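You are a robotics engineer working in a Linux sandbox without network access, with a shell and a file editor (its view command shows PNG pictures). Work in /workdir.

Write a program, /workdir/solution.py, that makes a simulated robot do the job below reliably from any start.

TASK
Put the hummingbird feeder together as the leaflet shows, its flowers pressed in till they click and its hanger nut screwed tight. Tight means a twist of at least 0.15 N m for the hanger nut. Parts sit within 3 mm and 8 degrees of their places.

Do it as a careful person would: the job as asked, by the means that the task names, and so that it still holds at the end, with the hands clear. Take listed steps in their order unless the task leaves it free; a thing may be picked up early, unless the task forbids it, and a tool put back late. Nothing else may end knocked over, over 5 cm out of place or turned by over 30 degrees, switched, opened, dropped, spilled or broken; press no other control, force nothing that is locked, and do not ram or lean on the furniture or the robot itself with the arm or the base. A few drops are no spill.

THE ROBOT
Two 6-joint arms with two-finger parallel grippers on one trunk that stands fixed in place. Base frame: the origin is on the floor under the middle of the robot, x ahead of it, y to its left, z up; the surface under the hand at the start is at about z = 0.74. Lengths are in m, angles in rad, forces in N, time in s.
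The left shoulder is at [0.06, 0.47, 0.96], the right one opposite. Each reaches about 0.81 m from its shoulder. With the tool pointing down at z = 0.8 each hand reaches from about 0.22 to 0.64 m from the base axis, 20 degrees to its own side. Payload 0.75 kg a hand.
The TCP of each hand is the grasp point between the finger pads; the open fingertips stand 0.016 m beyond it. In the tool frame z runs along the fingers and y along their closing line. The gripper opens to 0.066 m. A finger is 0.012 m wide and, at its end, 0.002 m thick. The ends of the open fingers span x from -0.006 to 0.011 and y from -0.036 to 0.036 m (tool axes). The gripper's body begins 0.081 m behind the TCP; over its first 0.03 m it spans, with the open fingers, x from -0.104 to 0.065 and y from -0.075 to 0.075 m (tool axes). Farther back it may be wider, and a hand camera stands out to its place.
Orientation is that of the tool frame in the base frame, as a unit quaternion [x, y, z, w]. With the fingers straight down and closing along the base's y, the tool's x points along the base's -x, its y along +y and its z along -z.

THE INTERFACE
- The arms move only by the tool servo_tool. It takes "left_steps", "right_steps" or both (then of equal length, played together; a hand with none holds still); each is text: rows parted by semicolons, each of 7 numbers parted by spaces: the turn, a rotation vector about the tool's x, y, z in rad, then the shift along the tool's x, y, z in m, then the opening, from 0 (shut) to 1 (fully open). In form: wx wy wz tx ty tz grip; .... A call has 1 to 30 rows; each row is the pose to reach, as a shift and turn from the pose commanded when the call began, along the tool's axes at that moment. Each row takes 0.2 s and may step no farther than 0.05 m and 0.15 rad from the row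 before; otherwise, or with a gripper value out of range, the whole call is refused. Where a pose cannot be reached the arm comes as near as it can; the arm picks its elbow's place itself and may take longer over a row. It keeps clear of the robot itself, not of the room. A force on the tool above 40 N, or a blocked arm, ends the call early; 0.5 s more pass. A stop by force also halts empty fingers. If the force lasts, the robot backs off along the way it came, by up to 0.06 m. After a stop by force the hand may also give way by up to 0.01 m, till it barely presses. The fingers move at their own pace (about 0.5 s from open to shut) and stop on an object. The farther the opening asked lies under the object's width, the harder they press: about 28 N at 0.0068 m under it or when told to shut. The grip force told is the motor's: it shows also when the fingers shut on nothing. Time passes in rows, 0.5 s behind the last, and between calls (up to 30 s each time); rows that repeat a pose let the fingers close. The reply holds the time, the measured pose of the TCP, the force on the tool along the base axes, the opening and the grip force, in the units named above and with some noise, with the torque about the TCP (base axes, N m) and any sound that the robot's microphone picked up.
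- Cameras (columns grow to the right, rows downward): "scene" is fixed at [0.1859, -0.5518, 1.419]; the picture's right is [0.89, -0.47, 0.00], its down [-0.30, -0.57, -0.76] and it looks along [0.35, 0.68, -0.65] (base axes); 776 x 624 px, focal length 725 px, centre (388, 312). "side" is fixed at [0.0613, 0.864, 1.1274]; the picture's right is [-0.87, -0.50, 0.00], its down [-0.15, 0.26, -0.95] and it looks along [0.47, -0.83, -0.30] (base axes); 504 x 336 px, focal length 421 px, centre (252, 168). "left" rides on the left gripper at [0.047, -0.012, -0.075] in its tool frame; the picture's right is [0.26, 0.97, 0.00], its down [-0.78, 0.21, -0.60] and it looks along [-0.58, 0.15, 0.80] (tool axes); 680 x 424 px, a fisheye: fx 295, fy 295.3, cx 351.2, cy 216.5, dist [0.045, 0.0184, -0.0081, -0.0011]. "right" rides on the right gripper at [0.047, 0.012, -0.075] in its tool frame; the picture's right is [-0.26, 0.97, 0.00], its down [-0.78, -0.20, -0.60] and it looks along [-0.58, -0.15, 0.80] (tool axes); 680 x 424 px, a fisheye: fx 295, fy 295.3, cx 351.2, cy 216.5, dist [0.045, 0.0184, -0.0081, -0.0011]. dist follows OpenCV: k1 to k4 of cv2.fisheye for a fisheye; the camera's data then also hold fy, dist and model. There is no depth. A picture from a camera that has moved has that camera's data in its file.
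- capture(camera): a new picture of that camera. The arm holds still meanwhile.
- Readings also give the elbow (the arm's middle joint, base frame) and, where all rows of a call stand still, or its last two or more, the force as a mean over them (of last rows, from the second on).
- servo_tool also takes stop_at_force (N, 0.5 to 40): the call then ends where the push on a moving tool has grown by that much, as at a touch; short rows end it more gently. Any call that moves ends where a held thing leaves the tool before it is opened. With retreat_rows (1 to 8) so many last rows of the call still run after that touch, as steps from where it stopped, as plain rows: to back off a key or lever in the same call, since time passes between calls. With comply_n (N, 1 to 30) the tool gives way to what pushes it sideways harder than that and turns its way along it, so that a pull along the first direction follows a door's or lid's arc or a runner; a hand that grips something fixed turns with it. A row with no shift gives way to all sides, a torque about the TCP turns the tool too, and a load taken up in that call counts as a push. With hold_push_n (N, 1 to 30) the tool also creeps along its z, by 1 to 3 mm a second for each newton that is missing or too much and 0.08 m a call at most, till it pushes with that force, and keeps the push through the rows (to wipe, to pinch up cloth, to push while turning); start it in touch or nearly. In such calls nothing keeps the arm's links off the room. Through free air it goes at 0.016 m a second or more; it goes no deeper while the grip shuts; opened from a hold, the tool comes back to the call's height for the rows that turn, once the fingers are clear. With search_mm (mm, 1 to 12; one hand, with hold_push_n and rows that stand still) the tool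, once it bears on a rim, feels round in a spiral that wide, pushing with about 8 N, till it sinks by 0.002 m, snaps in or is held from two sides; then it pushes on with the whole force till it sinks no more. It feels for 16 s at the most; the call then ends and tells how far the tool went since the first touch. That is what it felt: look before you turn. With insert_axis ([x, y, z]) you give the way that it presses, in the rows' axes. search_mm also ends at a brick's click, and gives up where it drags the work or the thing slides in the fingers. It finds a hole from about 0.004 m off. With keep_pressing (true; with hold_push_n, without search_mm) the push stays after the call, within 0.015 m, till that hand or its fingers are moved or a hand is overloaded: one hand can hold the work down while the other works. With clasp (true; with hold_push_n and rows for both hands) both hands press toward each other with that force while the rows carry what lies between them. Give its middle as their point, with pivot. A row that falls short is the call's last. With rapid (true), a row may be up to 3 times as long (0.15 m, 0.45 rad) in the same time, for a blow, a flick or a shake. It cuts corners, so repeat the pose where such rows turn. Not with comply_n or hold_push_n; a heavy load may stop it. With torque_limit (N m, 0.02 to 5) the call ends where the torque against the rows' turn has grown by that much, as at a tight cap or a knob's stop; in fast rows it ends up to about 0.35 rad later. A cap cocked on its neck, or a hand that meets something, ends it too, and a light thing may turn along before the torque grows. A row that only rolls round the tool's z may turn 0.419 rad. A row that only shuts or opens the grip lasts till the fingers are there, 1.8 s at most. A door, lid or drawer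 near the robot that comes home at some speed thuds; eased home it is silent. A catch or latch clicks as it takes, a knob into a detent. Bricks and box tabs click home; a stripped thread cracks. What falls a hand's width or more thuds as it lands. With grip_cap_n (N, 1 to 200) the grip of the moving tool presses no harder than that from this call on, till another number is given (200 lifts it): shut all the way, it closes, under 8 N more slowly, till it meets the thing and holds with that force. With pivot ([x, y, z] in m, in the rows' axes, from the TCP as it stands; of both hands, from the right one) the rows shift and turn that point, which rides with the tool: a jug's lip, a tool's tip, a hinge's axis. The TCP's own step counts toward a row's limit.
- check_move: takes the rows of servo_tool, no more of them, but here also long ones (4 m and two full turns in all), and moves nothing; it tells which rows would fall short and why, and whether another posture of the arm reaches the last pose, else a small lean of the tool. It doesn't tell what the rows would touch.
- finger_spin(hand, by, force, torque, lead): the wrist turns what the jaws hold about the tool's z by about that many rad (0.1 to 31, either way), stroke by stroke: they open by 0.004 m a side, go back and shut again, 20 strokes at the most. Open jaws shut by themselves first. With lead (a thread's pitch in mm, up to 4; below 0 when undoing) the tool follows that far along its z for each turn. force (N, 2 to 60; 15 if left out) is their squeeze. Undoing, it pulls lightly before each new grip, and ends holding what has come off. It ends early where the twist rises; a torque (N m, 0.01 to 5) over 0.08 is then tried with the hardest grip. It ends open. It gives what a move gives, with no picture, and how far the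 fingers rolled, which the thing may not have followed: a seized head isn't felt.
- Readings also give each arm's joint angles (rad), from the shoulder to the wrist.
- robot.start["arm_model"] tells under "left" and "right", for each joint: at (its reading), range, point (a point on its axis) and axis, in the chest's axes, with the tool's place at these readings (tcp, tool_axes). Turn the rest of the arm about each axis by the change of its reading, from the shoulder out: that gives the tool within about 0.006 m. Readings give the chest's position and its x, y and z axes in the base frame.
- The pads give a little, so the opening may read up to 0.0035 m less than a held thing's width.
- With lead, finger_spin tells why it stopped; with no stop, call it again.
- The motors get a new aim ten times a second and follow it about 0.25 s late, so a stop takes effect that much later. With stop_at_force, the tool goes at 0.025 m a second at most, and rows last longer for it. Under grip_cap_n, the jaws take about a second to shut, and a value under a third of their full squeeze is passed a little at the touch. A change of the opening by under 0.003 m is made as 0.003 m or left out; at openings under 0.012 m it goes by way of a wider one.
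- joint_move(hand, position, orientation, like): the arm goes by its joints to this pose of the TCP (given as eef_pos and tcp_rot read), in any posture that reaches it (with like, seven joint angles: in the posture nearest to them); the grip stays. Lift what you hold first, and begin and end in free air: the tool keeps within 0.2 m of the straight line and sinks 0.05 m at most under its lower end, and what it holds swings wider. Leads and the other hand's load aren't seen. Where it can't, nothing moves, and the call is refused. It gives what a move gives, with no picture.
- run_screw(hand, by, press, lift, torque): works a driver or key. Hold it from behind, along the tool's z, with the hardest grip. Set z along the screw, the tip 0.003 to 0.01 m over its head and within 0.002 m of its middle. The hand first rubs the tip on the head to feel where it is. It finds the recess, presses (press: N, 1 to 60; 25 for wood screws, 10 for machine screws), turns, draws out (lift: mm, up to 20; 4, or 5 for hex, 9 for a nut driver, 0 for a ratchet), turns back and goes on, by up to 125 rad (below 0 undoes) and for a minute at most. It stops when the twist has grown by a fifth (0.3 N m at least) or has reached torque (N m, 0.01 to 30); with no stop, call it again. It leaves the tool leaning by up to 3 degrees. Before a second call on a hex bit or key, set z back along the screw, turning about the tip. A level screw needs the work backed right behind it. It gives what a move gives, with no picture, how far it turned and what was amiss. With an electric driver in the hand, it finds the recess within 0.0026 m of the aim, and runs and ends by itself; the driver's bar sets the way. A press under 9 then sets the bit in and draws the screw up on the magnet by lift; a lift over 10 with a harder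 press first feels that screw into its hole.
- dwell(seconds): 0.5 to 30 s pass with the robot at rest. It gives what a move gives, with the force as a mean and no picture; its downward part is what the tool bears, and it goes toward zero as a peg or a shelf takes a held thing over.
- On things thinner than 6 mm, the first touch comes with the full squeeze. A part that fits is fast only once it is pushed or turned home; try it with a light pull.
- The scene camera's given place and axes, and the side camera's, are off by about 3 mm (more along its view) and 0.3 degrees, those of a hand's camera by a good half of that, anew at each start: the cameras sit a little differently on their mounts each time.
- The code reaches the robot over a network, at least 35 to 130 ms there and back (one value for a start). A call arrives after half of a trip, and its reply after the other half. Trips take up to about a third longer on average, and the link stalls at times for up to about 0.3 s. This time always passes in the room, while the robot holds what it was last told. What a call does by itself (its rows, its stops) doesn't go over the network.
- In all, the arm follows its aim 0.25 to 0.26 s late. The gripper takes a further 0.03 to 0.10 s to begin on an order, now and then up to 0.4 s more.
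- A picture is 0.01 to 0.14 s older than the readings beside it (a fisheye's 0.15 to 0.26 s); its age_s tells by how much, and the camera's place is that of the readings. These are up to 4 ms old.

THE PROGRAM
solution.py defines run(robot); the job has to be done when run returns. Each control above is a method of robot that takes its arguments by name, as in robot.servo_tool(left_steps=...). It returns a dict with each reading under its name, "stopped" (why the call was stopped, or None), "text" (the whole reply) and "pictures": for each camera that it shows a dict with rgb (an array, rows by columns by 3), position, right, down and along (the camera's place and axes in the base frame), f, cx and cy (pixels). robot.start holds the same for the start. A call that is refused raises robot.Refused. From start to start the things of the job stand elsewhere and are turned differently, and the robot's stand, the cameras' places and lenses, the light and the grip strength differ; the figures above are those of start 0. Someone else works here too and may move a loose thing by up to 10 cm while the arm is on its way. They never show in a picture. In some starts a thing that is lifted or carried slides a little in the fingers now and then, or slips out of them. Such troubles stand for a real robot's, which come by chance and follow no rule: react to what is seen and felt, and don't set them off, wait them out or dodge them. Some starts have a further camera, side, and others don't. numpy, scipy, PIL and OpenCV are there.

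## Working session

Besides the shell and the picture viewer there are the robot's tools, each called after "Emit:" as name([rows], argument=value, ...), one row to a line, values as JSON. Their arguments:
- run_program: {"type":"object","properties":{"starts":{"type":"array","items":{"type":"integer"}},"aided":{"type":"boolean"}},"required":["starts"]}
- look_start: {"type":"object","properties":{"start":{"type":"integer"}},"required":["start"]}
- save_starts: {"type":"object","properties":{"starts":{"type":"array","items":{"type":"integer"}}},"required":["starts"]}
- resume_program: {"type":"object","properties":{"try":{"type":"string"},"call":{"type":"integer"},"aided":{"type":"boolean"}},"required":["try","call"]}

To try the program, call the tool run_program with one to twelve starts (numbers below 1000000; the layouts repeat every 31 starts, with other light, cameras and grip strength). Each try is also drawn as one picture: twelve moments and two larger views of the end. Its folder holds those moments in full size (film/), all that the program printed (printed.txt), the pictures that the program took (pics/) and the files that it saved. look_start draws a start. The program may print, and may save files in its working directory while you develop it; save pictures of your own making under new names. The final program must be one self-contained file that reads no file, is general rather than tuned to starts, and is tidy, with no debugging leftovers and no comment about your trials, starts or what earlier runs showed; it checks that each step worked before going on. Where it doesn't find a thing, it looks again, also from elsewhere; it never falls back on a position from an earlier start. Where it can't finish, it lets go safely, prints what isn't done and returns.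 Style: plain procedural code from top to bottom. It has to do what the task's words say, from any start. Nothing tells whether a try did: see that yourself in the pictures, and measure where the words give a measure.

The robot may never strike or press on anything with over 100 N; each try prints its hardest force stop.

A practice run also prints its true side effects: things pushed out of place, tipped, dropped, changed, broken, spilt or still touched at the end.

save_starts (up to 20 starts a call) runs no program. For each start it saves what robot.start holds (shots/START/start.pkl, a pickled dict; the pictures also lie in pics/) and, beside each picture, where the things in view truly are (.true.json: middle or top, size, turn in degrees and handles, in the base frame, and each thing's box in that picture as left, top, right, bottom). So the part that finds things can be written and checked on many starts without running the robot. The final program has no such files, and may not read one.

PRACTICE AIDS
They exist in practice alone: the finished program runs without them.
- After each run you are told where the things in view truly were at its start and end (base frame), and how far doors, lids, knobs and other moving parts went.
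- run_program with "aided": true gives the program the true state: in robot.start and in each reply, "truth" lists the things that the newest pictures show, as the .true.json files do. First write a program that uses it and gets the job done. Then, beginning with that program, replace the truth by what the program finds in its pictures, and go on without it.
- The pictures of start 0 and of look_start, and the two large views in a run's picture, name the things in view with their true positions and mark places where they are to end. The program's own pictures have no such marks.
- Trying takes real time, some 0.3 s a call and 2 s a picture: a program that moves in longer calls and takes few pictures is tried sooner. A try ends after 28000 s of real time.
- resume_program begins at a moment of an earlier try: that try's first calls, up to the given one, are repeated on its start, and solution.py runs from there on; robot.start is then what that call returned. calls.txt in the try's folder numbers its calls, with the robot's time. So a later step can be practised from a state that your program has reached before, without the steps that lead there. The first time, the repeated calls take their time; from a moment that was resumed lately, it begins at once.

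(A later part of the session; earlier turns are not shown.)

```bash
cd /workdir && cat src/b_motion.py && cat src/z_dev.py
```

```text
# ---------------------------------------------------------------- the hands

def make_hand(robot, name):
    """All that is known of a hand. Its read pose is corrected by a tilt and a lift that pictures tell."""
    hand = {"robot": robot, "name": name, "side": 1 if name == "left" else -1, "opening": OPEN,
            "tilt": np.zeros(3), "lift": 0.0, "slack": np.zeros(3), "clicked": False}
    hand["shoulder"] = np.array(robot.start["chest position"]) + [0.06, 0.47 * hand["side"], 0.0]
    note(hand, robot.start)
    hand["given mount"] = hand["mount"] = compose(invert(hand["pose"]), camera_pose(robot.start["pictures"][name]))
    return hand


def read(hand, key):
    return np.array(hand["reading"][hand["name"] + "_" + key], float)


def note(hand, reading):
    hand["reading"] = reading
    hand["pose"] = Rotation.from_quat(read(hand, "tcp_rot")).as_matrix(), read(hand, "eef_pos")
    return reading


def arm_plane(hand):
    return turn(UP * bearing(read(hand, "elbow") - hand["shoulder"]))


def tool(hand):
    return turn(arm_plane(hand) @ hand["tilt"]) @ hand["pose"][0], hand["pose"][1] + UP * hand["lift"]


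def tool_at(point, yaw, tilt, grasp=PINCH):
    """The tool's pose with its grasp point there, the fingers leaning toward the yaw by the tilt."""
    axes = turn(UP * yaw) @ turn([0, -tilt, 0]) @ np.diag([-1.0, 1.0, -1.0])
    return axes, np.asarray(point) - axes @ grasp


def yaw_of(pose):
    """The yaw of a tool's pose, as tool_at takes it."""
    return bearing(-pose[0][:, 0])


def shifted(pose, by):
    return pose[0], pose[1] + by


def wrist(hand, pose):
    return pose[1] - 0.2 * pose[0][:, 2] - hand["shoulder"]


def arm_angles(hand, pose):
    """The turn of the shoulder, its dip and the bend of the elbow."""
    w = wrist(hand, pose)
    half = np.arccos(min(np.linalg.norm(w) / 0.606, 0.999))
    return np.array([bearing(w), -np.arcsin(unit(w)[2]) - half, 2 * half])


def strain(hand, pose):
    """How awkward a pose is: over 1 the arm is stretched, the wrist straight or the gripper close to the trunk."""
    span, angles = np.linalg.norm(wrist(hand, pose)), arm_angles(hand, pose)
    forearm = heading(angles[0]) * np.cos(angles[1] + angles[2]) - UP * np.sin(angles[1] + angles[2])
    back = place(pose, [[0.08, 0.075, -0.1], [0.08, -0.075, -0.1]])[:, 0].min()
    excess = [(span - 0.55) / 0.04, (0.75 - lean(pose[0][:, 2], forearm)) / 0.45, (0.16 - back) / 0.02]
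    return (np.maximum(0.0, excess) ** 2).sum()


def outward(hand, point):
    return bearing(np.asarray(point) - hand["shoulder"])


def view_pose(hand, point, distance=0.17):
    """An easy pose in which the fingers point at the point from that distance."""
    options = [(strain(hand, pose) + (tilt - 0.15) ** 2 + 0.3 * yaw ** 2, pose)
               for tilt in np.arange(0, 40, 3) * DEG for yaw in np.array([0, 20, 40]) * DEG * hand["side"]
               for pose in [tool_at(point, outward(hand, point) + yaw, tilt, UP * distance / np.cos(tilt))]]
    return min(options, key=lambda option: option[0])[1]


def play(hand, rows, **options):
    """Run the rows. A joint that has moved is left at that edge of its friction's dead band."""
    before = arm_angles(hand, hand["pose"])
    text = "; ".join(" ".join(f"{value:.5f}" for value in (*row, hand["opening"] / OPEN)) for row in rows)
    reply = note(hand, hand["robot"].servo_tool(**{hand["name"] + "_steps": text}, **options))
    moved = arm_angles(hand, hand["pose"]) - before
    hand["slack"] = np.where(abs(moved) > 0.003, DEAD_BAND * np.sign(moved), hand["slack"])
    hand["clicked"] |= "snap" in reply["text"] or "click" in reply["text"]
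    return reply


def take_up(hand, wanted):
    """The extra joint turns that cross the friction's dead band, and the row that makes them."""
    extra = np.where(abs(wanted) > 0.0015, DEAD_BAND * np.sign(wanted) - hand["slack"], 0.0)
    axes, position = hand["pose"]
    across = arm_plane(hand)[:, 1]
    joints = (UP, hand["shoulder"]), (across, hand["shoulder"]), (across, read(hand, "elbow"))
    twists = [np.concatenate([axis @ axes, np.cross(axis, position - point) @ axes]) for axis, point in joints]
    return extra, extra @ twists


def move(hand, pose, step=0.03, rest=0):
    """Go straight to the pose. The rows count from where the tool is read, which takes up the arm's sag."""
    while True:
        start, now = hand["pose"], tool(hand)
        way = np.concatenate([turn_vector(now[0].T @ pose[0]), (pose[1] - now[1]) @ start[0]])
        count = int(max(np.linalg.norm(way[:3]) / 0.11, np.linalg.norm(way[3:]) / step)) + 1
        rows = [way * min(k / count, 1) for k in range(1, min(count + rest, 30) + 1)]
        wanted = arm_angles(hand, compose(start, (turn(rows[-1][:3]), rows[-1][3:]))) - arm_angles(hand, start)
        extra, row = take_up(hand, wanted)
        hand["slack"] = np.clip(hand["slack"] + wanted + extra, -DEAD_BAND, DEAD_BAND)
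        reply = play(hand, np.array(rows) + row)
        if count <= 30 or reply["stopped"]:
            return not reply["stopped"]


def descend(hand, pose, point, sideways=0.001):
    """Lower a point of the tool to its place in that pose, in steps that each also put it right sideways.

    The steps all go down, so that the shoulder's friction keeps its side. After an overshoot they begin anew.
    A touch ends them. Tells whether the point has about got there.
    """
    for step in range(18):
        error = place(pose, point) - place(tool(hand), point)
        height, off = -error[2], flat_distance(error, 0.0) / sideways
        if step and read(hand, "contact_force")[2] > BEARING:
            ease(hand)
            return height < 0.005
        if step < 9 and height < (-0.001 if off > 2 else -0.002):
            height = 0.012
        elif height < (0.001 if off < 1 else -0.001):
            break
        else:
            height = min(height - 0.0007, height * (0.3 if off < 1 else 0.5), 0.012)
        if not move(hand, shifted(pose, UP * height), 0.01, 1):
            return False
    return True


def set_grip(hand, width):
    hand["opening"] = width
    play(hand, [STILL] * 3)
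    return float(read(hand, "gripper_width"))


def travel(hand, pose, height):
    """Go to the pose by way of that height."""
    start = tool(hand)
    stops = [shifted(p, UP * (height - p[1][2])) for p in (start, pose) if p[1][2] < height - 0.01]
    return all(move(hand, stop, 0.025) for stop in stops + [pose])


# ---------------------------------------------------------------- looking

def look(hand):
    time.sleep(0.4)
    hand["view"] = view = make_view(hand["robot"].capture(camera=hand["name"])["pictures"][hand["name"]])
    hand["pose"] = compose((view["axes"], view["eye"]), invert(hand["given mount"]))
    return aim_view(hand, view)


def aim_view(hand, view):
    pose = tool(hand)
    view["axes"], view["eye"] = compose(pose, hand["mount"])
    view["pivot"] = pose[1]
    return view


def calibrate_mount(hand, view):
    """Find how the camera sits on the hand from the edges of the open fingers."""
    own = dict(view, axes=hand["mount"][0], eye=hand["mount"][1], hidden=np.zeros_like(view["hidden"]))
    slack = (0.003, 0.003, 0.0015, 0.002)
    result = fit(own, "fingers", level_pose(np.zeros(3)), slack, (16, 12, 8, 5, 3, 2, 2), own["eye"])
    if result["score"] > 0.4:
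        hand["mount"] = compose(invert(result["pose"]), hand["mount"])
    aim_view(hand, view)


def levelled(result):
    return result["guess"][0] @ turn(UP * result["change"][2]), result["guess"][1] + result["change"][3:]


def correct(hand, view, result):
    """A big part that stands level at a known height tells how the hand is off. Gives the part's pose."""
    hand["tilt"] = hand["tilt"] - arm_plane(hand).T @ (result["change"][:3] * [1, 1, 0])
    hand["lift"] = np.clip(hand["lift"] - result["change"][5], -0.008, 0.008)
    aim_view(hand, view)
    return shifted(levelled(result), -UP * result["change"][5])


def sight(hand, kind, expected, view=None, within=0.14, avoid=()):
    """Where the hand's camera sees a part at rest that is expected at about that pose; None if it doesn't."""
    view = look(hand) if view is None else view
    if kind == "free flower":
        result = fit(view, kind, expected, (0.001, 0.1, 0.015, 0.015), (24, 18, 12, 8, 5, 3, 2, 2))
        return result["pose"] if result["score"] > 0.35 else None
    big = kind in ("dish", "cover")
    doubt, least = ((0.04, 0.004), 0.3) if big else ((0.001, 0.004), 0.42)
    slack, windows = (doubt[0], 0.3, 0.03, doubt[1]), search_windows(view, kind, expected[1])
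    result = fit(view, kind, expected, slack, windows, view["pivot"])
    if result["score"] < 0.65 or not is_sane(result, doubt):
        others = [fit_any_yaw(view, kind, expected, slack, windows, view["pivot"]),
                  find(view, kind, expected[1][2], doubt, expected[1], within, avoid)]
        result = max((other for other in others if other and is_sane(other, doubt) and other["score"] > least),
                     key=lambda other: other["score"], default=None)
    if not result:
        return None
    return correct(hand, view, result) if big else levelled(result)


def without(view, colour):
    """The view with everything of that colour taken as hidden."""
    return dict(view, hidden=np.maximum(view["hidden"], cv2.dilate(colour_mask(view, colour), np.ones((3, 3)))))


def creep_axis(hand, inward):
    return [round(float(v), 4) for v in hand["pose"][0].T @ unit(-UP - inward * arm_plane(hand)[:, 0])]


def press(hand, force, rows=8, inward=0.45, row=STILL, **options):
    """Creep down till the tool pushes with that force. The soft arm pushes straight down if it aims a little inward."""
    return play(hand, [row] * rows, hold_push_n=force, insert_axis=creep_axis(hand, inward), **options)


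# ================================================================ DEV ONLY
import pickle as _pk, time as _time, traceback as _tb
np.set_printoptions(precision=1, suppress=True, linewidth=170)
_LOG, _VIEWS, _TRUTH = [], [], {}
_N = [0]
_print = print
_OUT = []
def print(*a, **k):
    import io; b = io.StringIO(); _print(*a, file=b, **k); _OUT.append(b.getvalue())
    t = b.getvalue()
    if globals().get('VERBOSE') or not t.startswith(('#', '  ', '==', 'A ', 'B ', 'C ', 'D ', 'E ')) or 'left the tool' in t or 'FAILED' in t or 'push_flower' in t: _print(t[:300] if 'Traceback' not in t else t, end='' if t[:300].endswith('\n') else '\n')
class _Proxy:
    def __init__(s, r): s._r = r; s.start = r.start; s.Refused = r.Refused; s._note('start', {}, r.start)
    def _note(s, k, a, d):
        for c, p in d.get('pictures', {}).items(): p['tag'] = '%03d_%s' % (_N[0], c)
        e = {x: v for x, v in d.items() if x != 'pictures'}
        e['pics'] = {c: {x: v for x, v in p.items() if x != 'rgb'} for c, p in d.get('pictures', {}).items()}
        _LOG.append((k, a, e))
        if d.get('truth'):
            _TRUTH.clear()
            for t in d['truth']: _TRUTH.setdefault(t['name'], []).append(t)
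        extra = [l for l in d.get('text', '').split('\n') if not l.startswith(('clock', 'left_', 'right_', 'chest', 'truth')) and 'joints allow' not in l and not (l.startswith('stops so far') and not d.get('stopped'))]
        if k not in ('start', 'capture') and (d.get('stopped') or any(extra)): print('   [%d %s] %s' % (_N[0], k, ' | '.join(extra)[:400]))
    def __getattr__(s, k):
        def f(**a):
            d = getattr(s._r, k)(**a); _N[0] += 1; s._note(k, a, d); return d
        return f
_make_view, _fit = make_view, fit
def make_view(picture):
    v = _make_view(picture); v['dev'] = {'rgb': picture['rgb'], 'tag': picture.get('tag'), 'fits': {}}; _VIEWS.append(v['dev']); return v
def fit(view, kind, guess, *a, **k):
    r = _fit(view, kind, guess, *a, **k)
    fits = view['dev']['fits']; uv0 = pixels(view, r['pose'][1]); key = (kind, int(uv0[0] // 60), int(uv0[1] // 60)) if kind == 'flower' else kind
    if key not in fits or fits[key]['score'] < r['score'] + 0.03:
        pts, ac, off, found, shown = measure_edges(view, kind, r['pose'], 2)
        fits[key] = {'score': r['score'], 'uv': pixels(view, pts), 'ok': found & (abs(off) < 1), 'shown': shown, 'kind': kind, 'pose': r['pose'], 'cam': (view['axes'], view['eye'])}
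    return r
def tr(name, near=None):
    ts = _TRUTH.get(name, [])
    if near is not None: ts = sorted(ts, key=lambda t: np.linalg.norm(np.array(t['centre']) - near))[:1]
    return ' '.join('%s c%s foot%.3f yaw%.0f tilt%s' % (name, t['centre'], t['foot_top_z'][0], t['yaw'], t['tilt']) for t in ts)
def st(hand, tag=''):
    p = tool(hand)
    print('#%d %s %s t%.0f tcp%s tilt%s lift%.1f F%s w%.1f' % (_N[0], tag, hand['name'], hand['reading']['clock'], p[1] * 1e3, hand['tilt'] / DEG, hand['lift'] * 1e3, read(hand, 'contact_force'), read(hand, 'gripper_width') * 1e3))
def save_state(name, hands, world):
    _pk.dump(([{k: v for k, v in h.items() if k not in ('robot', 'view')} for h in hands], world), open(name + '.pkl', 'wb')); print('== state', name, 'at call', _N[0])
def load_state(path, robot):
    hands, world = _pk.load(open(path, 'rb'))
    world.setdefault('filled', [])
    for h in hands:
        h['robot'] = robot; h.setdefault('opening', h.get('grip', 1) * 0.066); h.setdefault('slack', np.zeros(3)); h.setdefault('clicked', False)
        if 'left_eef_pos' in robot.start: note(h, robot.start)
        else: note(h, h['reading'])
    return hands, world
_NAMES = {'dish': 'feeder dish', 'cover': 'feeder cover', 'cup': 'ant moat cup', 'nut': 'hanger nut', 'flower': 'flower port', 'holder': 'flower holder'}
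_KIND = [None]
def _true(kind, near):
    ts = sorted(_TRUTH.get(_NAMES[kind], []), key=lambda t: np.linalg.norm(np.array(t['centre']) - near))
    return ts[0] if ts else None
def _tstr(kind, near):
    t = _true(kind, near)
    return 'true none' if not t else 'true %s tilt%s' % (np.array([*t['centre'][:2], t['foot_top_z'][0]]) * 1e3, t['tilt'])
def _wrap(name, after, before=None):
    if name not in globals(): return
    f = globals()[name]
    def g(*a, **k):
        if before: before(*a, **k)
        r = f(*a, **k); after(r, *a, **k); return r
    globals()[name] = g
def _score(kind):
    return ' '.join('%.2f' % f['score'] for f in _VIEWS[-1]['fits'].values() if f['kind'].endswith(kind))
def _rel(hand, kind, seat):
    """estimated and true offset of the held part from its seat, in the arm's plane"""
    p = held_pose(hand); A = arm_plane(hand); t = _true(kind, p[1]); c = _true('dish' if kind == 'cover' else 'cover', seat)
    s = 'est %s tilt %.1f' % ((p[1] - seat) @ A * 1e3, lean(p[0][:, 2]) / DEG)
    if t and c:
        q = np.array(c['centre'])
        if kind == 'flower': q = min(q + heading((c['yaw'] - 18) * DEG + np.arange(5) * FIFTH) * PORT_RADIUS, key=lambda x: flat_distance(x, t['centre']))
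        d = np.array(t['centre']) - q; d[2] = t['foot_top_z'][0] - seat[2]
        s += ' true %s tilt %s ERR %s %s' % (d @ A * 1e3, t['tilt'], kind, (p[1] - seat - d) @ A * 1e3)
    return s
_wrap('locate', lambda r, hands, world, kind, *a: print('#%d locate %s %s %s sc %s %s lift %.1f tilt %s' % (_N[0], kind, r[0]['name'], r[1][1] * 1e3, _score(kind), _tstr(kind, r[1][1]), r[0]['lift'] * 1e3, r[0]['tilt'][:2] / DEG)))
_wrap('is_seated', lambda r, view, world, kind, port=0: print('   seated?', kind, port, r, _score(kind)))
_wrap('push_flower', lambda r, *a: print('#%d push_flower' % _N[0], r))
_wrap('reach', lambda r, hand, kind, part, axes: print('#%d  reach %s tilt %.0f %s sc %s' % (_N[0], kind, lean(-axes[:, 2]) / DEG, 'FAILED' if r is None else place(invert(tool(hand)), grasp_point(kind, r)) * 1e3, _score(kind))))
def _refit_before(hand, kind, view=None): hand['dev held'] = hand['grasped']; _KIND[0] = kind
_wrap('refit', lambda r, hand, kind, view=None: print('#%d  refit %s w%.1f %s d%s rot%s sc %s / cover %s' % (_N[0], kind, read(hand, 'gripper_width') * 1e3, r, (hand['held'][1] - hand['dev held'][1]) * 1e3, turn_vector(hand['held'][0] @ hand['dev held'][0].T) / DEG, _score(kind), _score('cover'))), _refit_before)
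_wrap('lower_onto', lambda r, hand, seat, yaw, touch: print('#%d  lowered %s %s end %s' % (_N[0], _KIND[0], r, (held_pose(hand)[1] - seat) @ arm_plane(hand) * 1e3)), lambda hand, seat, yaw, touch: print('#%d  hover %s' % (_N[0], _rel(hand, _KIND[0], seat))))
def _fl(p): return '%s tilt %.0f stem %.0f %s' % (place(p, UP * .012) * 1e3, lean(p[0][:, 2]) / DEG, bearing(-p[0][:, 2]) / DEG, _tstr('flower', place(p, UP * .012)))
_wrap('find_fallen', lambda r, *a: print('F#%d found' % _N[0], 'none' if r[0] is None else r[0]['name'] + ' ' + _fl(r[1])))
_wrap('grasp', lambda r, hand, kind, part, axes: kind == 'free flower' and print('F#%d grasp %s w%.1f yaw %.0f tilt %.0f F%s' % (_N[0], r, read(hand, 'gripper_width') * 1e3, yaw_of((axes,)) / DEG, np.arcsin(axes[2, 0]) / -DEG, read(hand, 'contact_force')), _tstr('flower', tool(hand)[1])))
_wrap('lay_down', lambda r, hand, world, spot, facing: print('F#%d laid yaw %.0f tilt %.0f' % (_N[0], yaw_of(tool(hand)) / DEG, np.arcsin(tool(hand)[0][2, 0]) / -DEG), _tstr('flower', spot)))
def _yaws():
    y = [(_true(k, 0) or {}).get('yaw', np.nan) for k in ('nut', 'dish')]
    return 'rel %.0f dish %.0f' % (wrap(y[0] - y[1], 360), y[1])
def _roll_after(r, hand, angle, step, **o):
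    if o: print('#%d   roll %.2f j7 %.2f z%.1f Fz %.1f Tz %.2f w%.1f g%.0f' % (_N[0], angle, read(hand, 'joint angles')[6], tool(hand)[1][2] * 1e3, read(hand, 'contact_force')[2], read(hand, 'torque')[2], read(hand, 'gripper_width') * 1e3, read(hand, 'gripper_force')))
_wrap('roll', _roll_after)
_wrap('measure_nut', lambda r, hand, nut, facing: print('#%d  nut %s sc %s %s %s' % (_N[0], None if r is None else '%s yaw %.0f/%s' % (r[1] * 1e3, bearing(r[0][:, 0]) / DEG % 180, (_true('nut', 0) or {}).get('yaw', 0) % 180), _score('nut'), _tstr('nut', nut[1]), _yaws())))
for _n in ('survey', 'fit_cover', 'fit_flowers', 'fit_on_rod', 'screw_nut'):
    _wrap(_n, lambda r, hands, world, *a, _n=_n: (world.__setitem__('dev stage', _n + ''.join(a)), save_state(_n + ''.join(a), hands, world)))
def _probe(r, hands, world):
    if not PROBE or not _TRUTH: return
    hand = choose_hand(hands, world["cover"][1]); facing = outward(hand, world["cover"][1])
    print('PROBE start', _yaws())
    nut = measure_nut(hand, approach_nut(hand, world, facing), facing)
    if nut is None: return
    grip_ring(hand, nut, facing); press(hand, 28); s = ''
    for k in range(9):
        play(hand, [[0, 0, 0.04, 0, 0, 0]] * 2, hold_push_n=28)
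        y = _yaws().split(); s += ' %.2f/%s/%s' % (read(hand, 'torque')[2], y[1], y[3])
        if read(hand, 'torque')[2] > 0.5: break
    print('PROBE', s); let_go(hand, 0.042); rise(hand, 0.06)
PROBE = True
_wrap('screw_nut', _probe)
_run = run
def run(robot):
    try:
        p = _Proxy(robot); _run(p)
        if robot.start.get('truth'): p.capture(camera='scene'); print('END', _yaws())
    except Exception: print(_tb.format_exc())
    _pk.dump(_LOG, open('log.pkl', 'wb'))
    _pk.dump([{k: v for k, v in d.items() if k != 'rgb'} for d in _VIEWS], open('fits.pkl', 'wb'))
    open('dev.txt', 'w').write(''.join(_OUT))
```

```bash
cd /workdir && sed -n 1,380p src/c_job.py
```

```text
def roll(hand, angle, step, **options):
    """Turn the tool about its own axis; a positive angle is clockwise from above."""
    count = int(abs(angle) / step) + 1
    return play(hand, [[0, 0, angle * min(k / count, 1), 0, 0, 0] for k in range(1, min(count + 1, 30) + 1)], **options)


def ease(hand):
    """Take the push off the tool."""
    press(hand, 1, 6)
    play(hand, [[0, 0, 0, *np.array(creep_axis(hand, 0.45)) * -0.004]])


def let_go(hand, opening):
    ease(hand)
    set_grip(hand, opening)


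def rise(hand, by):
    return move(hand, shifted(tool(hand), UP * by), 0.012)


def park(hand):
    goal = tool_at([0.28, 0.42 * hand["side"], 1.0], 0.0, 0.0)
    if np.linalg.norm(tool(hand)[1] - goal[1]) > 0.04:
        travel(hand, goal, CLEAR)


def choose_hand(hands, *points):
    """The hand that has the shorter way to the points. The other one gets out of the way."""
    near, *others = sorted(hands, key=lambda hand: flat_distance(points, hand["shoulder"]).max())
    for other in others:
        park(other)
    return near


# ---------------------------------------------------------------- finding the parts

def foot_height(world, kind):
    return TABLE + {"flower": SLOT_FLOOR, "cover": COVER_SEAT * world["covered"]}.get(kind, 0.0)


def slots(world):
    return place(world["holder"], [[k * SLOT_PITCH, 0, SLOT_FLOOR] for k in range(-2, 3)])


def look_alikes(world, kind):
    """Places where a patch of that part's colour is something else."""
    return [(world["cover"][1], RADIUS["cover"])] if kind in ("flower", "cup", "nut") and "cover" in world else []


def guesses(hands, world, kind):
    """Where the part may stand: where it was last seen, then what the hands find as they look over the table."""
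    z, avoid = foot_height(world, kind), look_alikes(world, kind)
    last = world.get(kind, level_pose([0.45, 0.0, z]))
    if kind in world:
        yield last
    for spot in sorted(SPOTS, key=lambda spot: flat_distance(spot, last[1])):
        hand = choose_hand(hands, spot)
        travel(hand, view_pose(hand, spot, 0.22), CLEAR)
        result = find(look(hand), kind, z, (0.02, 0.005), last[1], avoid=avoid)
        if result:
            yield levelled(result)


def locate(hands, world, kind, *targets):
    """Bring a hand over a standing part. Gives the hand and the part's pose as that hand sees it."""
    z = foot_height(world, kind)
    for guess in guesses(hands, world, kind):
        pose = guess
        for _ in range(3):
            aim = pose[1] * [1, 1, 0] + UP * z
            hand = choose_hand(hands, aim, *targets)
            hand["opening"] = OPEN
            travel(hand, view_pose(hand, aim), CLEAR)
            pose = sight(hand, kind, (pose[0], aim), avoid=look_alikes(world, kind))
            if pose is None:
                break
            if flat_distance(pose[1], aim) < 0.06:
                world[kind] = pose[0], pose[1] * [1, 1, 0] + UP * z
                return hand, pose
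    raise Unfinished(f"the {kind} was not found standing on the table")


def survey(hands, world):
    """Calibrate both hand cameras and get a first idea of where the parts are."""
    for hand in hands:
        travel(hand, tool_at([0.33, 0.02 + 0.24 * hand["side"], 0.99], 0.0, 0.0), CLEAR)
        calibrate_mount(hand, look(hand))
    scene = make_view(hands[0]["robot"].capture(camera="scene")["pictures"]["scene"])
    for kind in ("cover", "dish", "holder", "cup", "nut"):
        result = find(scene, kind, TABLE, (0.002, 0.001), avoid=look_alikes(world, kind))
        if result:
            world[kind] = levelled(result)
    locate(hands, world, "holder")
    world["flower"] = level_pose(max(slots(world), key=lambda slot: slot[1]))


def site_cost(hands, world, points):
    """How bad the places are for the feeder: it should stand free, within easy reach of both hands."""
    things = [*place(world["holder"], segment([-0.11, 0, 0], [0.11, 0, 0], 12)[0])]
    things += [world[kind][1] for kind in ("cup", "nut") if kind in world]
    room = flat_distance(points[:, None], np.array(things)).min(1)
    if "cover" in world:
        room = np.minimum(room, flat_distance(points, world["cover"][1]) - 0.06)
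    reach_left, reach_right = (flat_distance(points, hand["shoulder"]) for hand in hands)
    return reach_right + 2 * np.maximum(0, reach_left - 0.54) + 2 * np.maximum(0, 0.15 - room)


def choose_site(hands, world):
    grid = level_grid((0.325, 0.46), (-0.01, 0.25), TABLE, 0.005)
    return grid[np.argmin(site_cost(hands, world, grid))]


# ---------------------------------------------------------------- picking up and putting down

def is_holding(hand):
    return hand["opening"] == 0 and read(hand, "gripper_width") > 0.002


def grasp_point(kind, part):
    """Where the pads take the part. The more a flower lies on its face, the nearer that is to its stem."""
    if kind == "free flower":
        return place(part, UP * (GRASP_HEIGHT["flower"] + 0.0125 * min(0.0, part[0][2, 2]))) + UP * 0.003
    return part[1] + UP * GRASP_HEIGHT[kind]


def crowding(pose, points):
    """How much the tapering fingers and the gripper's body crowd the points; over 1 they may brush one."""
    x, y, z = place(invert(pose), np.reshape(points, (-1, 3))).T
    back = TIPS[2] - z
    fingers = [x - 0.009 - 0.21 * back, -x - 0.36 * back, abs(y) - 0.019 - 0.4 * back, -back]
    body = [x - 0.068, -x - 0.104, abs(y) - 0.075, z + 0.078]
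    gaps = np.linalg.norm(np.maximum(0.0, [fingers, body]), axis=1).min(0)
    return (np.maximum(0.0, 2.2 - gaps / 0.005) ** 2).sum()


def effort(hand, pose, obstacles):
    """How hard it is to put a part down in that pose of the tool."""
    turned = wrap(yaw_of(pose) - outward(hand, pose[1]) - 0.4 * hand["side"])
    return strain(hand, pose) + 0.3 * turned ** 2 + crowding(pose, obstacles)


def beside_seat(world, kind):
    """What the fingers have to keep clear of at that part's seat: for a flower, the rod's tip."""
    return [world["cover"][1] + UP * (ROD_TOP - COVER_SEAT)] if kind == "flower" else []


def plan_grasp(hand, world, kind, part, target):
    """The tool's axes for a grasp that is easy both at the part and at its target."""
    options, side = [], hand["side"]
    for tilt in np.arange(0, 41, 2.5) * DEG:
        there = min(strain(hand, tool_at(target, outward(hand, target) + yaw * side, tilt)) for yaw in (0.3, 0.8))
        for yaw in np.arange(-60, 61, 10) * DEG:
            pose = tool_at(grasp_point(kind, part), outward(hand, part[1]) + yaw, tilt)
            if kind == "flower":
                yaws = seat_of(world, kind)[1] + yaw_of(pose) - bearing(part[0][:, 0])
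                there = min(effort(hand, tool_at(target, other, tilt), beside_seat(world, kind)) for other in yaws)
            cost = strain(hand, pose) + there + 4 * (tilt - GRASP_TILT[kind]) ** 2 + 0.2 * (yaw - 0.3 * side) ** 2
            if kind == "nut":
                cost += 2 * max(0.0, abs(pose[0][:, 1] @ part[0][:, 0]) - 0.3) ** 2
            options.append((cost, pose[0]))
    return min(options, key=lambda option: option[0])[1]


def reach(hand, kind, part, axes):
    """Bring the open fingers round the part, looking at each step. Gives its pose, or None if it has gone."""
    def grasp_pose(back):
        return axes, grasp_point(kind, part) - axes @ (PINCH + UP * back)

    hand["opening"] = OPENING[kind]
    move(hand, grasp_pose(0.075), 0.02)
    for back in (0.028, 0.0, 0.0):
        seen = sight(hand, kind, part, within=0.02)
        if seen is None or flat_distance(seen[1], part[1]) > 0.025:
            return None
        part = seen
        if back:
            move(hand, grasp_pose(back), 0.015, 1)
        elif not descend(hand, grasp_pose(0.0), PINCH, 0.0015):
            return None
    return part


def refit(hand, kind, view):
    """Measure how the part lies in the fingers, in which it may have slid. Tells whether it was recognised."""
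    shape = "free flower" if kind == "flower" else kind
    now = tool(hand)
    guess, pivot = compose(now, hand["grasped"]), place(now, PINCH)
    slack = (0.03, 0.1, 0.003, 0.002) if kind == "cover" else (0.004, 0.1, 0.002, 0.0002)
    best = fit(view, shape, guess, slack, (10, 6, 4, 3, 2, 2), pivot)
    if best["score"] < 0.55:
        for angle, drop in ((0.0, 0.0), (-0.2, 0.0), (0.2, 0.0), (0.0, 0.007)):
            swing = turn(now[0][:, 1] * angle)
            start = swing @ guess[0], pivot + swing @ (guess[1] - pivot) - UP * drop
            other = fit(view, shape, start, (0.12, 0.2, 0.008, 0.008), (22, 16, 10, 6, 4, 3, 2, 2), pivot)
            slid = np.linalg.norm(other["pose"][1] - guess[1]) > 0.004 or best["score"] < 0.4
            best = other if slid and other["score"] > best["score"] + 0.08 else best
    if best["score"] > 0.35:
        hand["held"] = compose(invert(now), best["pose"])
    return best["score"] > 0.35


def grasp(hand, kind, part, axes):
    """Shut the fingers on the part, which they centre between them. Tells whether they have it."""
    part = reach(hand, kind, part, axes)
    if part is None:
        return False
    centred = shifted(part, -tool(hand)[0][:, 1] * place(invert(tool(hand)), grasp_point(kind, part))[1])
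    hand["held"] = hand["grasped"] = compose(invert(tool(hand)), centred)
    hand["source"] = part[1]
    if not WIDTHS[kind][0] < set_grip(hand, 0.0) < WIDTHS[kind][1]:
        set_grip(hand, OPENING[kind])
    return is_holding(hand)


def withdraw(hand):
    move(hand, shifted(tool(hand), tool(hand)[0][:, 2] * -0.05), 0.015)


def pick(hands, world, kind, target):
    """Find the part and lift it. Gives the hand."""
    for _ in range(5):
        hand, part = locate(hands, world, kind, target)
        if grasp(hand, kind, part, plan_grasp(hand, world, kind, part, target)):
            rise(hand, 0.035)
            if is_holding(hand) and refit(hand, kind, look(hand)) or kind == "flower":
                return hand
            if is_holding(hand):
                sink(hand)
            set_grip(hand, OPENING[kind])
        withdraw(hand)
    raise Unfinished(f"the {kind} could not be picked up")


def held_pose(hand):
    return compose(tool(hand), hand["held"])


def holding_at(hand, position, yaw):
    """The tool's pose that has the held part level at that position."""
    return compose(level_pose(position, yaw), invert(hand["held"]))


def plan_yaw(hand, position, yaws=np.arange(0, 360, 10) * DEG, obstacles=()):
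    """Of the part's possible yaws at that position, the one that is easiest for the arm."""
    return min(yaws, key=lambda yaw: effort(hand, holding_at(hand, position, yaw), obstacles))


def carry(hand, position, yaw, clearance):
    """Take the held part to the position, with its foot that far over the table on the way."""
    pose = holding_at(hand, position, yaw)
    travel(hand, pose, TABLE + clearance + pose[1][2] - position[2])
    return is_holding(hand)


def sink(hand):
    """Let the tool creep down till it or what it holds rests on something."""
    row = take_up(hand, np.array([0.0, 1.0, 1.0]))[1]
    for step in range(8):
        before, holding = hand["pose"][1][2], is_holding(hand)
        press(hand, 3, 10, 0.07, row * (step == 0))
        if before - hand["pose"][1][2] < 0.006 or holding != is_holding(hand):
            break


def put_down(hand, position, clearance):
    yaw = plan_yaw(hand, position)
    if carry(hand, position + UP * 0.02, yaw, clearance):
        descend(hand, holding_at(hand, position + UP * 0.008, yaw), hand["held"][1], 0.004)
        if is_holding(hand):
            sink(hand)
            ease(hand)
    set_grip(hand, OPEN)
    rise(hand, 0.05)


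def lower_onto(hand, seat, yaw, touch):
    """Lower the held part to just over the height at which it would touch if it missed, then let it sink.

    Tells whether it has gone in.
    """
    descend(hand, holding_at(hand, seat + UP * (touch + 0.003), yaw), hand["held"][1], 0.0008)
    if is_holding(hand):
        sink(hand)
    return is_holding(hand) and -0.008 < held_pose(hand)[1][2] - seat[2] < min(0.55 * touch, 0.012)


# ---------------------------------------------------------------- a flower that has fallen

def is_astray(world, flower):
    """Tells whether what looks like a flower is neither the nut, nor in the holder, nor in a filled port."""
    middle = place(flower, FLOWER_MIDDLE)
    in_holder = flat_distance(slots(world), middle).min() < 0.03 and lean(flower[0][:, 2]) < 0.6
    in_port = any(flat_distance(seat_of(world, "flower", port)[0], middle) < 0.015 for port in world["filled"])
    return not in_holder and not in_port and flat_distance(world["nut"][1], middle) > 0.03


def strays(hand, world, spot, distance, within):
    """Look down at the spot. Gives the poses of the flowers that lie astray near it, the surest first."""
    hand["opening"] = OPEN
    travel(hand, view_pose(hand, spot, distance), CLEAR if flat_distance(tool(hand)[1], spot) > 0.1 else TABLE)
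    view = look(hand)
    if flat_distance(spot, world["cover"][1]) < 0.15:
        see_feeder(hand, world, view)
    fits = [fit_fallen(view, pose[1] + UP * 0.009) for pose in candidates(view, "flower", spot[2], spot, within, (), 12)]
    distinct = []
    for result in sorted(fits, key=merit, reverse=True):
        if merit(result) > 0.5 and all(flat_distance(result["pose"][1], other[1]) > 0.03 for other in distinct):
            distinct.append(result["pose"])
    return [pose for pose in distinct if is_astray(world, pose)]


def find_fallen(hands, world, worker, near):
    """Search for a fallen flower. Gives the hand that is to take it, if possible the worker, and the flower's pose."""
    for spot in [near, *sorted(SPOTS, key=lambda spot: flat_distance(spot, near))]:
        found = strays(choose_hand(hands, spot), world, spot * [1, 1, 0] + UP * (TABLE + 0.015), 0.17, 0.22)
        for middle in sorted((place(pose, FLOWER_MIDDLE) for pose in found), key=lambda p: flat_distance(p, near)):
            is_handy = (flat_distance([worker["shoulder"], meeting_place(hands, world)], middle) < [0.62, 0.05]).any()
            hand = choose_hand(hands, worker["shoulder"] if is_handy else middle)
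            for flower in strays(hand, world, middle - UP * 0.009, 0.11, 0.04):
                return hand, flower
    return None, None


def clutter(world):
    """Points on the feeder and on the things that stand about it."""
    feeder = [circle(0.1, 0.008, 60)[0], circle(PORT_RADIUS, 0.02, 20)[0], segment(UP * 0.02, UP * 0.075, 6)[0]]
    holder = [segment([-0.12, y, 0.018], [0.12, y, 0.018], 24)[0] for y in (-0.022, 0.022)]
    others = [place(world[kind], circle(RADIUS[kind], 0.026, 8)[0]) for kind in ("cup", "nut") if kind in world]
    return np.vstack([place(world["cover"], np.vstack(feeder)), place(world["holder"], np.vstack(holder)), *others])


def meeting_place(hands, world):
    """A free place on the table that both hands reach."""
    grid = level_grid((0.27, 0.5), (-0.2, 0.2), TABLE, 0.005)
    room = flat_distance(grid[:, None], clutter(world)).min(1)
    farther = np.maximum(*(flat_distance(grid, hand["shoulder"]) for hand in hands))
    return grid[np.argmin(farther + (room < 0.05))]


def free_pose(hand, world, point, misfit):
    """The tool's pose at the point that is easy, clear of the things about, and has little of that misfit."""
    obstacles = clutter(world)
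    poses = [tool_at(point, outward(hand, point) + yaw, tilt)
             for tilt in np.arange(-25, 46, 5) * DEG for yaw in np.arange(-110, 111, 10) * DEG]
    return min(poses, key=lambda pose: strain(hand, pose) + 0.15 * crowding(pose, obstacles) + misfit(pose[0])
               + 0.05 * wrap(yaw_of(pose) - outward(hand, point)) ** 2)


def plan_fetch(hand, world, flower):
    """The tool's axes for a steep grasp across a fallen flower."""
    def misfit(axes):
        return 2 * lean(-axes[:, 2]) ** 2 + 3 * (axes[:, 1] @ flower[0][:, 2]) ** 2

    return free_pose(hand, world, grasp_point("free flower", flower), misfit)[0]


def lay_down(hand, world, spot, facing):
    """Put the held flower down, as nearly on its side and with its stem toward the facing as the arm can."""
    def misfit(axes):
        return 2 * lean(axes @ hand["held"][0][:, 2], tumbled(spot, facing, LYING)[0][:, 2]) ** 2

    pose = free_pose(hand, world, spot + UP * 0.015, misfit)
    if travel(hand, view_pose(hand, spot), CLEAR) and move(hand, shifted(pose, UP * 0.06), 0.02):
        if descend(hand, shifted(pose, UP * 0.01), PINCH, 0.004):
            sink(hand)
            ease(hand)
    set_grip(hand, OPENING["flower"])
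    withdraw(hand)


def pick_fallen(hands, world, seat):
    """Take a fallen flower so that it can be held upright. Gives the hand, or None if no flower lies about.

    That takes a slanting grasp of a flower that lies with its stem away from the hand. So it is first laid out
    like that on the free side of the table, if need be by way of a place that both hands reach.
    """
    locate(hands, world, "nut")
```

```bash
cd /workdir && sed -n 380,760p src/c_job.py
```

```text
    locate(hands, world, "nut")
    locate(hands, world, "holder")
    worker, near = choose_hand(hands, seat), world["cover"][1]
    bench, facing = np.array([0.46, 0.44 * worker["side"], TABLE]), -worker["side"] * np.pi / 2
    for _ in range(8):
        hand, flower = find_fallen(hands, world, worker, near)
        if hand is None:
            return None
        near = place(flower, FLOWER_MIDDLE)
        tilt, yaw = lean(flower[0][:, 2]), bearing(-flower[0][:, 2])
        on_bench = flat_distance(near, bench) < 0.07
        ready = on_bench and abs(tilt - LYING) < 0.35 and abs(wrap(yaw - facing)) < 0.5
        if ready:
            flower, axes = tumbled(near, yaw, LYING), tool_at(near, yaw, SLANT)[0]
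        elif on_bench and tilt > 2.6:
            axes = tool_at(near, facing, SLANT)[0]
        else:
            axes = plan_fetch(hand, world, flower)
        grasp(hand, "free flower", flower, axes)
        withdraw(hand)
        if is_holding(hand) and ready:
            return hand
        if is_holding(hand):
            near = bench if hand is worker else meeting_place(hands, world)
            lay_down(hand, world, near, facing)
    raise Unfinished("a fallen flower could not be picked up")


# ---------------------------------------------------------------- the steps of the leaflet

def bring_dish(hands, world):
    """Stand the dish where both hands can work on it."""
    for _ in range(5):
        site = choose_site(hands, world)
        if "dish" in world and flat_distance(world["dish"][1], site) < 0.03:
            dish = locate(hands, world, "dish")[1]
            here, best = site_cost(hands, world, np.array([dish[1], site]))
            if here < best + 0.05 and dish[1][0] > 0.3:
                return
        hand = pick(hands, world, "dish", site + UP * GRASP_HEIGHT["dish"])
        put_down(hand, site, 0.06)
        world["dish"] = level_pose(site)
    raise Unfinished("the dish could not be brought within reach")


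def fit_cover(hands, world):
    """The cover hides the rod from the hand that holds it. So that hand sights the rod beforehand, from the
    very pose it will come back to, and the other hand watches that the dish stays where it is."""
    left, right = hands
    touch = ROD_TOP - COVER_SEAT - 0.0067
    for _ in range(4):
        bring_dish(hands, world)
        park(right)
        facing = outward(left, world["dish"][1]) + 0.4
        travel(left, tool_at(world["dish"][1] + UP * 0.135, facing, 0.0), CLEAR)
        dish = sight(left, "dish", world["dish"])
        if dish is None:
            continue
        sighted = left["tilt"], left["lift"]
        seat = dish[1] + UP * COVER_SEAT
        pick([left], world, "cover", seat + UP * 0.1)
        left["tilt"], left["lift"] = sighted
        yaw = facing - yaw_of(holding_at(left, seat, 0.0))
        if not carry(left, seat + UP * (touch + 0.045), yaw, 0.13):
            continue
        side = heading(outward(right, seat) + 0.25)
        travel(right, tool_at(dish[1] - 0.2 * side + UP * 0.18, bearing(side), 0.3), CLEAR)
        watched = sight(dict(right), "dish", dish)
        park(right)
        if watched is not None and flat_distance(watched[1], dish[1]) < 0.04:
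            for offset in RETRIES * 0.005:
                refit(left, "cover", look(left))
                if lower_onto(left, seat + arm_plane(left) @ offset, yaw, touch):
                    world["cover"], world["covered"] = level_pose(seat, yaw), True
                    let_go(left, OPEN)
                    rise(left, 0.075)
                    return
                if not is_holding(left):
                    break
                move(left, holding_at(left, seat + UP * (touch + 0.025), yaw), 0.01)
        if is_holding(left):
            put_down(left, left["source"], 0.13)
    raise Unfinished("the cover is not on the rod")


def seat_of(world, kind, port=0):
    """The position of a seated part's foot, and the yaws that it may have there."""
    cover = world["cover"]
    if kind == "flower":
        yaws = bearing(cover[0][:, 0]) + np.arange(5) * FIFTH
        return place(cover, heading(port * FIFTH) * PORT_RADIUS + UP * SEAT[kind]), yaws
    return cover[1] + UP * SEAT[kind], np.arange(0, 360, 10) * DEG


def note_feeder(world, before, cover):
    """Take the cover's new pose, with the ports numbered as before."""
    yaw = bearing(before[0][:, 0])
    world["cover"] = level_pose(cover[1], yaw + wrap(bearing(cover[0][:, 0]) - yaw, FIFTH))


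def see_feeder(hand, world, view):
    cover = sight(hand, "cover", world["cover"], without(view, "yellow"))
    if cover is not None:
        note_feeder(world, world["cover"], cover)
        aim_view(hand, view)
    return cover is not None


def inspect(hands, world, *targets):
    """Look at the feeder from above. Gives the hand and its view."""
    before = world["cover"]
    hand, cover = locate(hands, world, "cover", *targets)
    note_feeder(world, before, cover)
    return hand, aim_view(hand, hand["view"])


def is_seated(view, world, kind, port=0):
    seat, yaws = seat_of(world, kind, port)
    result = fit_any_yaw(view, kind, level_pose(seat, yaws[0]), (0.001, 0.3, 0.003, 0.002), (8, 6, 4, 3, 2, 2))
    return result["score"] > 0.42 and flat_distance(result["pose"][1], seat) < 0.006


def are_seated(hands, world, kind, ports):
    """Tells whether such a part shows at each of these seats, to the nearer hand or else to the other one."""
    near, far = sorted(hands, key=lambda hand: flat_distance(world["cover"][1], hand["shoulder"]))
    for hand, other in ((near, far), (far, near)):
        park(other)
        view = inspect([hand], world)[1]
        ports = [port for port in ports if not is_seated(view, world, kind, port)]
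        if not ports:
            break
    return not ports


def hover(hand, world, kind, port):
    """Bring the held part close over its seat, by what the camera shows on the way. Gives the seat and the yaw.

    Gives None if the part has left the fingers, or has slid so far that it had to be put down again.
    """
    touch = TOUCH[kind] - SEAT[kind]
    seat, yaws = seat_of(world, kind, port)
    yaw = plan_yaw(hand, seat, yaws, beside_seat(world, kind))
    distance = 0.0 if flat_distance(held_pose(hand)[1], seat) < 0.02 else 0.05
    for _ in range(6):
        axis = holding_at(hand, seat, yaw)[0][:, 2]
        position = seat + UP * (touch + 0.025)
        if distance:
            position = position + axis / axis[2] * max(distance, TABLE + 0.13 - position[2])
        if carry(hand, position, yaw, 0.13 if distance else 0.0) and read(hand, "gripper_width") < WIDTHS[kind][0]:
            put_down(hand, hand["source"], 0.15)
        if not is_holding(hand):
            return None
        view, before = look(hand), seat
        seen = see_feeder(hand, world, view)
        refit(hand, kind, view)
        seat, yaws = seat_of(world, kind, port)
        yaw = min(yaws, key=lambda other: abs(wrap(other - yaw)))
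        if seen and not distance and flat_distance(seat, before) < 0.012:
            return seat, yaw
        distance = min(distance + 0.05, 0.15) if not seen else 0.05 * (flat_distance(seat, before) > 0.04)
    raise Unfinished("the feeder is not to be seen")


def press_home(hand, **options):
    """Press the held flower. Tells whether it clicked."""
    press(hand, 17, **options)
    if not hand["clicked"] and is_holding(hand):
        press(hand, 21)
    return hand["clicked"]


def insert(hand, world, kind, port=0):
    """Put the held part into its place on the cover and let go. Tells whether it was felt or heard to go home.

    The arm drifts outward as it sinks, so it aims that much short. In the last tries a flower feels for its hole.
    """
    touch, drift = TOUCH[kind] - SEAT[kind], np.array([0.0012, 0.0, 0.0])
    for attempt, offset in enumerate(RETRIES[[0, 0, 0, 1, 2, 3, 4, 0, 0]] * 0.002):
        found = hover(hand, world, kind, port)
        if found is None:
            return False
        seat, yaw = found
        hand["clicked"] = False
        is_in = lower_onto(hand, seat + arm_plane(hand) @ (offset - drift), yaw, touch)
        drift += np.clip((held_pose(hand)[1] - seat) @ arm_plane(hand) - offset, -0.003, 0.003) * [0.6, 0.6, 0.0]
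        if kind == "flower" and is_in:
            press_home(hand)
        elif kind == "flower" and attempt > 6 and is_holding(hand):
            is_in = press_home(hand, rows=5, inward=0.0, search_mm=5)
        if is_in or not is_holding(hand):
            let_go(hand, OPENING[kind])
            rise(hand, 0.05)
            return hand["clicked"] if kind == "flower" else is_in
        ease(hand)
        rise(hand, 0.02)
    raise Unfinished(f"the {kind} would not go into its place")


def push_flower(hand, world, port):
    """Press a flower that stands loose in its port with the fingertips. Tells whether it clicked."""
    tips = TIPS + [0.004, 0.0, 0.0]
    top = seat_of(world, "flower", port)[0] + UP * FLOWER_TOP
    axes = view_pose(hand, top, 0.016)[0]
    hand["opening"], hand["clicked"] = 0.017, False
    move(hand, (axes, top - axes @ (tips + UP * 0.06)), 0.02)
    if see_feeder(hand, world, look(hand)):
        top = seat_of(world, "flower", port)[0] + UP * FLOWER_TOP
        move(hand, (axes, top + UP * 0.025 - axes @ tips), 0.015)
        descend(hand, (axes, top + UP * 0.004 - axes @ tips), tips)
        sink(hand)
        for force in (18, 26):
            if not hand["clicked"]:
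                press(hand, force)
        ease(hand)
    rise(hand, 0.06)
    return hand["clicked"]


def fit_flower(hands, world, port):
    """A flower that has not clicked is pressed again if it stands in the port, and searched for if it doesn't."""
    for attempt in range(4):
        seat = seat_of(world, "flower", port)[0]
        hand = pick_fallen(hands, world, seat) if attempt else None
        hand = hand or pick(hands, world, "flower", seat + UP * GRASP_HEIGHT["flower"])
        if is_holding(hand) and insert(hand, world, "flower", port):
            return
        for _ in range(3):
            if not are_seated(hands, world, "flower", [port]):
                break
            if push_flower(inspect(hands, world, seat)[0], world, port):
                return
        else:
            break
    raise Unfinished("a flower has not clicked into its port")


def fit_flowers(hands, world):
    """Each hand first looks at the cover, which tells it how it is tilted. The far ports are filled first."""
    left, right = hands
    inspect([left], world)
    park(left)
    inspect([right], world)
    for port in sorted(range(5), key=lambda port: -flat_distance(seat_of(world, "flower", port)[0], right["shoulder"])):
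        fit_flower(hands, world, port)
        world["filled"].append(port)
    if not are_seated(hands, world, "flower", range(5)):
        raise Unfinished("not all flowers show in their ports")


def fit_on_rod(hands, world, kind):
    for _ in range(3):
        hand = pick(hands, world, kind, seat_of(world, kind)[0] + UP * GRASP_HEIGHT[kind])
        if insert(hand, world, kind) or are_seated(hands, world, kind, [0]):
            return
    raise Unfinished(f"the {kind} is not on the rod")


def fit_cup(hands, world):
    fit_on_rod(hands, world, "cup")


def fit_nut(hands, world):
    fit_on_rod(hands, world, "nut")


def turn_to(hand, facing, angle):
    """Roll the tool till its yaw lies that far from the facing."""
    roll(hand, wrap(yaw_of(tool(hand)) - facing - angle / 2) - angle / 2, 0.35)


def measure_nut(hand, nut, facing):
    """The nut's pose from two views half a turn apart, which ends with the wrist wound back. None if it isn't seen."""
    eyes, shoulders = [], []
    for angle in (-np.pi / 2, np.pi / 2):
        if abs(wrap(yaw_of(tool(hand)) - facing - angle)) > 0.7:
            turn_to(hand, facing, angle)
        view = look(hand)
        result = fit_any_yaw(view, "nut", nut, (0.001, 0.3, 0.004, 0.002), (14, 10, 6, 4, 3, 2, 2))
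        if result["score"] < 0.33:
            return None
        nut = levelled(result)
        eyes.append(view["eye"])
        shoulders.append(nut[1] + UP * NUT_BODY)
    return nut[0], crossing(eyes, shoulders) - UP * NUT_BODY


def approach_nut(hand, world, facing):
    """Bring the fingers over the ring. Gives a first guess of the nut's pose."""
    hand["opening"] = OPENING["ring"]
    travel(hand, tool_at(seat_of(world, "nut")[0] + UP * 0.085, facing, 0.0, TIPS), CLEAR + 0.02)
    if not see_feeder(hand, world, look(hand)):
        inspect([hand], world)
        hand["opening"] = OPENING["ring"]
    nut = level_pose(seat_of(world, "nut")[0])
    travel(hand, tool_at(nut[1] + UP * 0.06, facing, 0.0, TIPS), tool(hand)[1][2])
    return nut


def grip_ring(hand, nut, facing):
    """Shut the fingers flat on the ring. Gives the turn that the wrist has left."""
    angle = wrap(bearing(nut[0][:, 0]) - facing - 0.6, np.pi) + 0.6
    goal = tool_at(nut[1] + UP * GRASP_HEIGHT["ring"], facing + angle, 0.0, TIPS)
    turn_to(hand, facing, angle)
    error = tool(hand)[1] - goal[1]
    if error[2] < 0.006 and flat_distance(error, 0.0) > 0.0015:
        move(hand, shifted(goal, UP * 0.012), 0.01)
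    descend(hand, goal, TIPS, 0.0012)
    set_grip(hand, 0.0)
    return angle + np.pi / 2


def screw_nut(hands, world):
    """Run the nut down by its ring in half turns, then tighten it. The push keeps the dish from turning along."""
    hand = choose_hand(hands, world["cover"][1])
    facing = outward(hand, world["cover"][1])
    turned, nut = 0.0, None
    for _ in range(30):
        nut = measure_nut(hand, nut or approach_nut(hand, world, facing), facing)
        if nut is None:
            continue
        stroke = grip_ring(hand, nut, facing)
        push = 6 if turned < 2 * np.pi else 12 if turned < 9.5 * np.pi else 18
        press(hand, push, 5)
        before = read(hand, "joint angles")[6]
        resists = roll(hand, stroke, 0.25, hold_push_n=push, torque_limit=0.1)["stopped"]
        turned += abs(read(hand, "joint angles")[6] - before)
        tight = False
        if resists and turned > 6 * np.pi:
            press(hand, 25)
            tight = "torque" in (roll(hand, 0.85, 0.03, hold_push_n=25, torque_limit=TWIST)["stopped"] or "")
        let_go(hand, OPENING["ring"])
        if tight:
            rise(hand, 0.06)
            return
    raise Unfinished("the nut is not tight")


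def run(robot):
    hands = [make_hand(robot, name) for name in ("left", "right")]
    world = {"covered": False, "filled": []}
    to_do = [("finding the parts", survey), ("fitting the cover", fit_cover), ("pressing the flowers in", fit_flowers),
             ("fitting the moat cup", fit_cup), ("setting the nut on the rod", fit_nut), ("tightening it", screw_nut)]
    try:
        while to_do:
            to_do[0][1](hands, world)
            to_do.pop(0)
        print("The feeder is put together.")
    except (Unfinished, robot.Refused) as trouble:
        print(f"Stopped: {trouble}. Not done: {', '.join(name for name, _ in to_do)}.")
    for hand in hands:
        if is_holding(hand):
            put_down(hand, hand["source"], 0.14)
    for hand in hands:
        park(hand)
```

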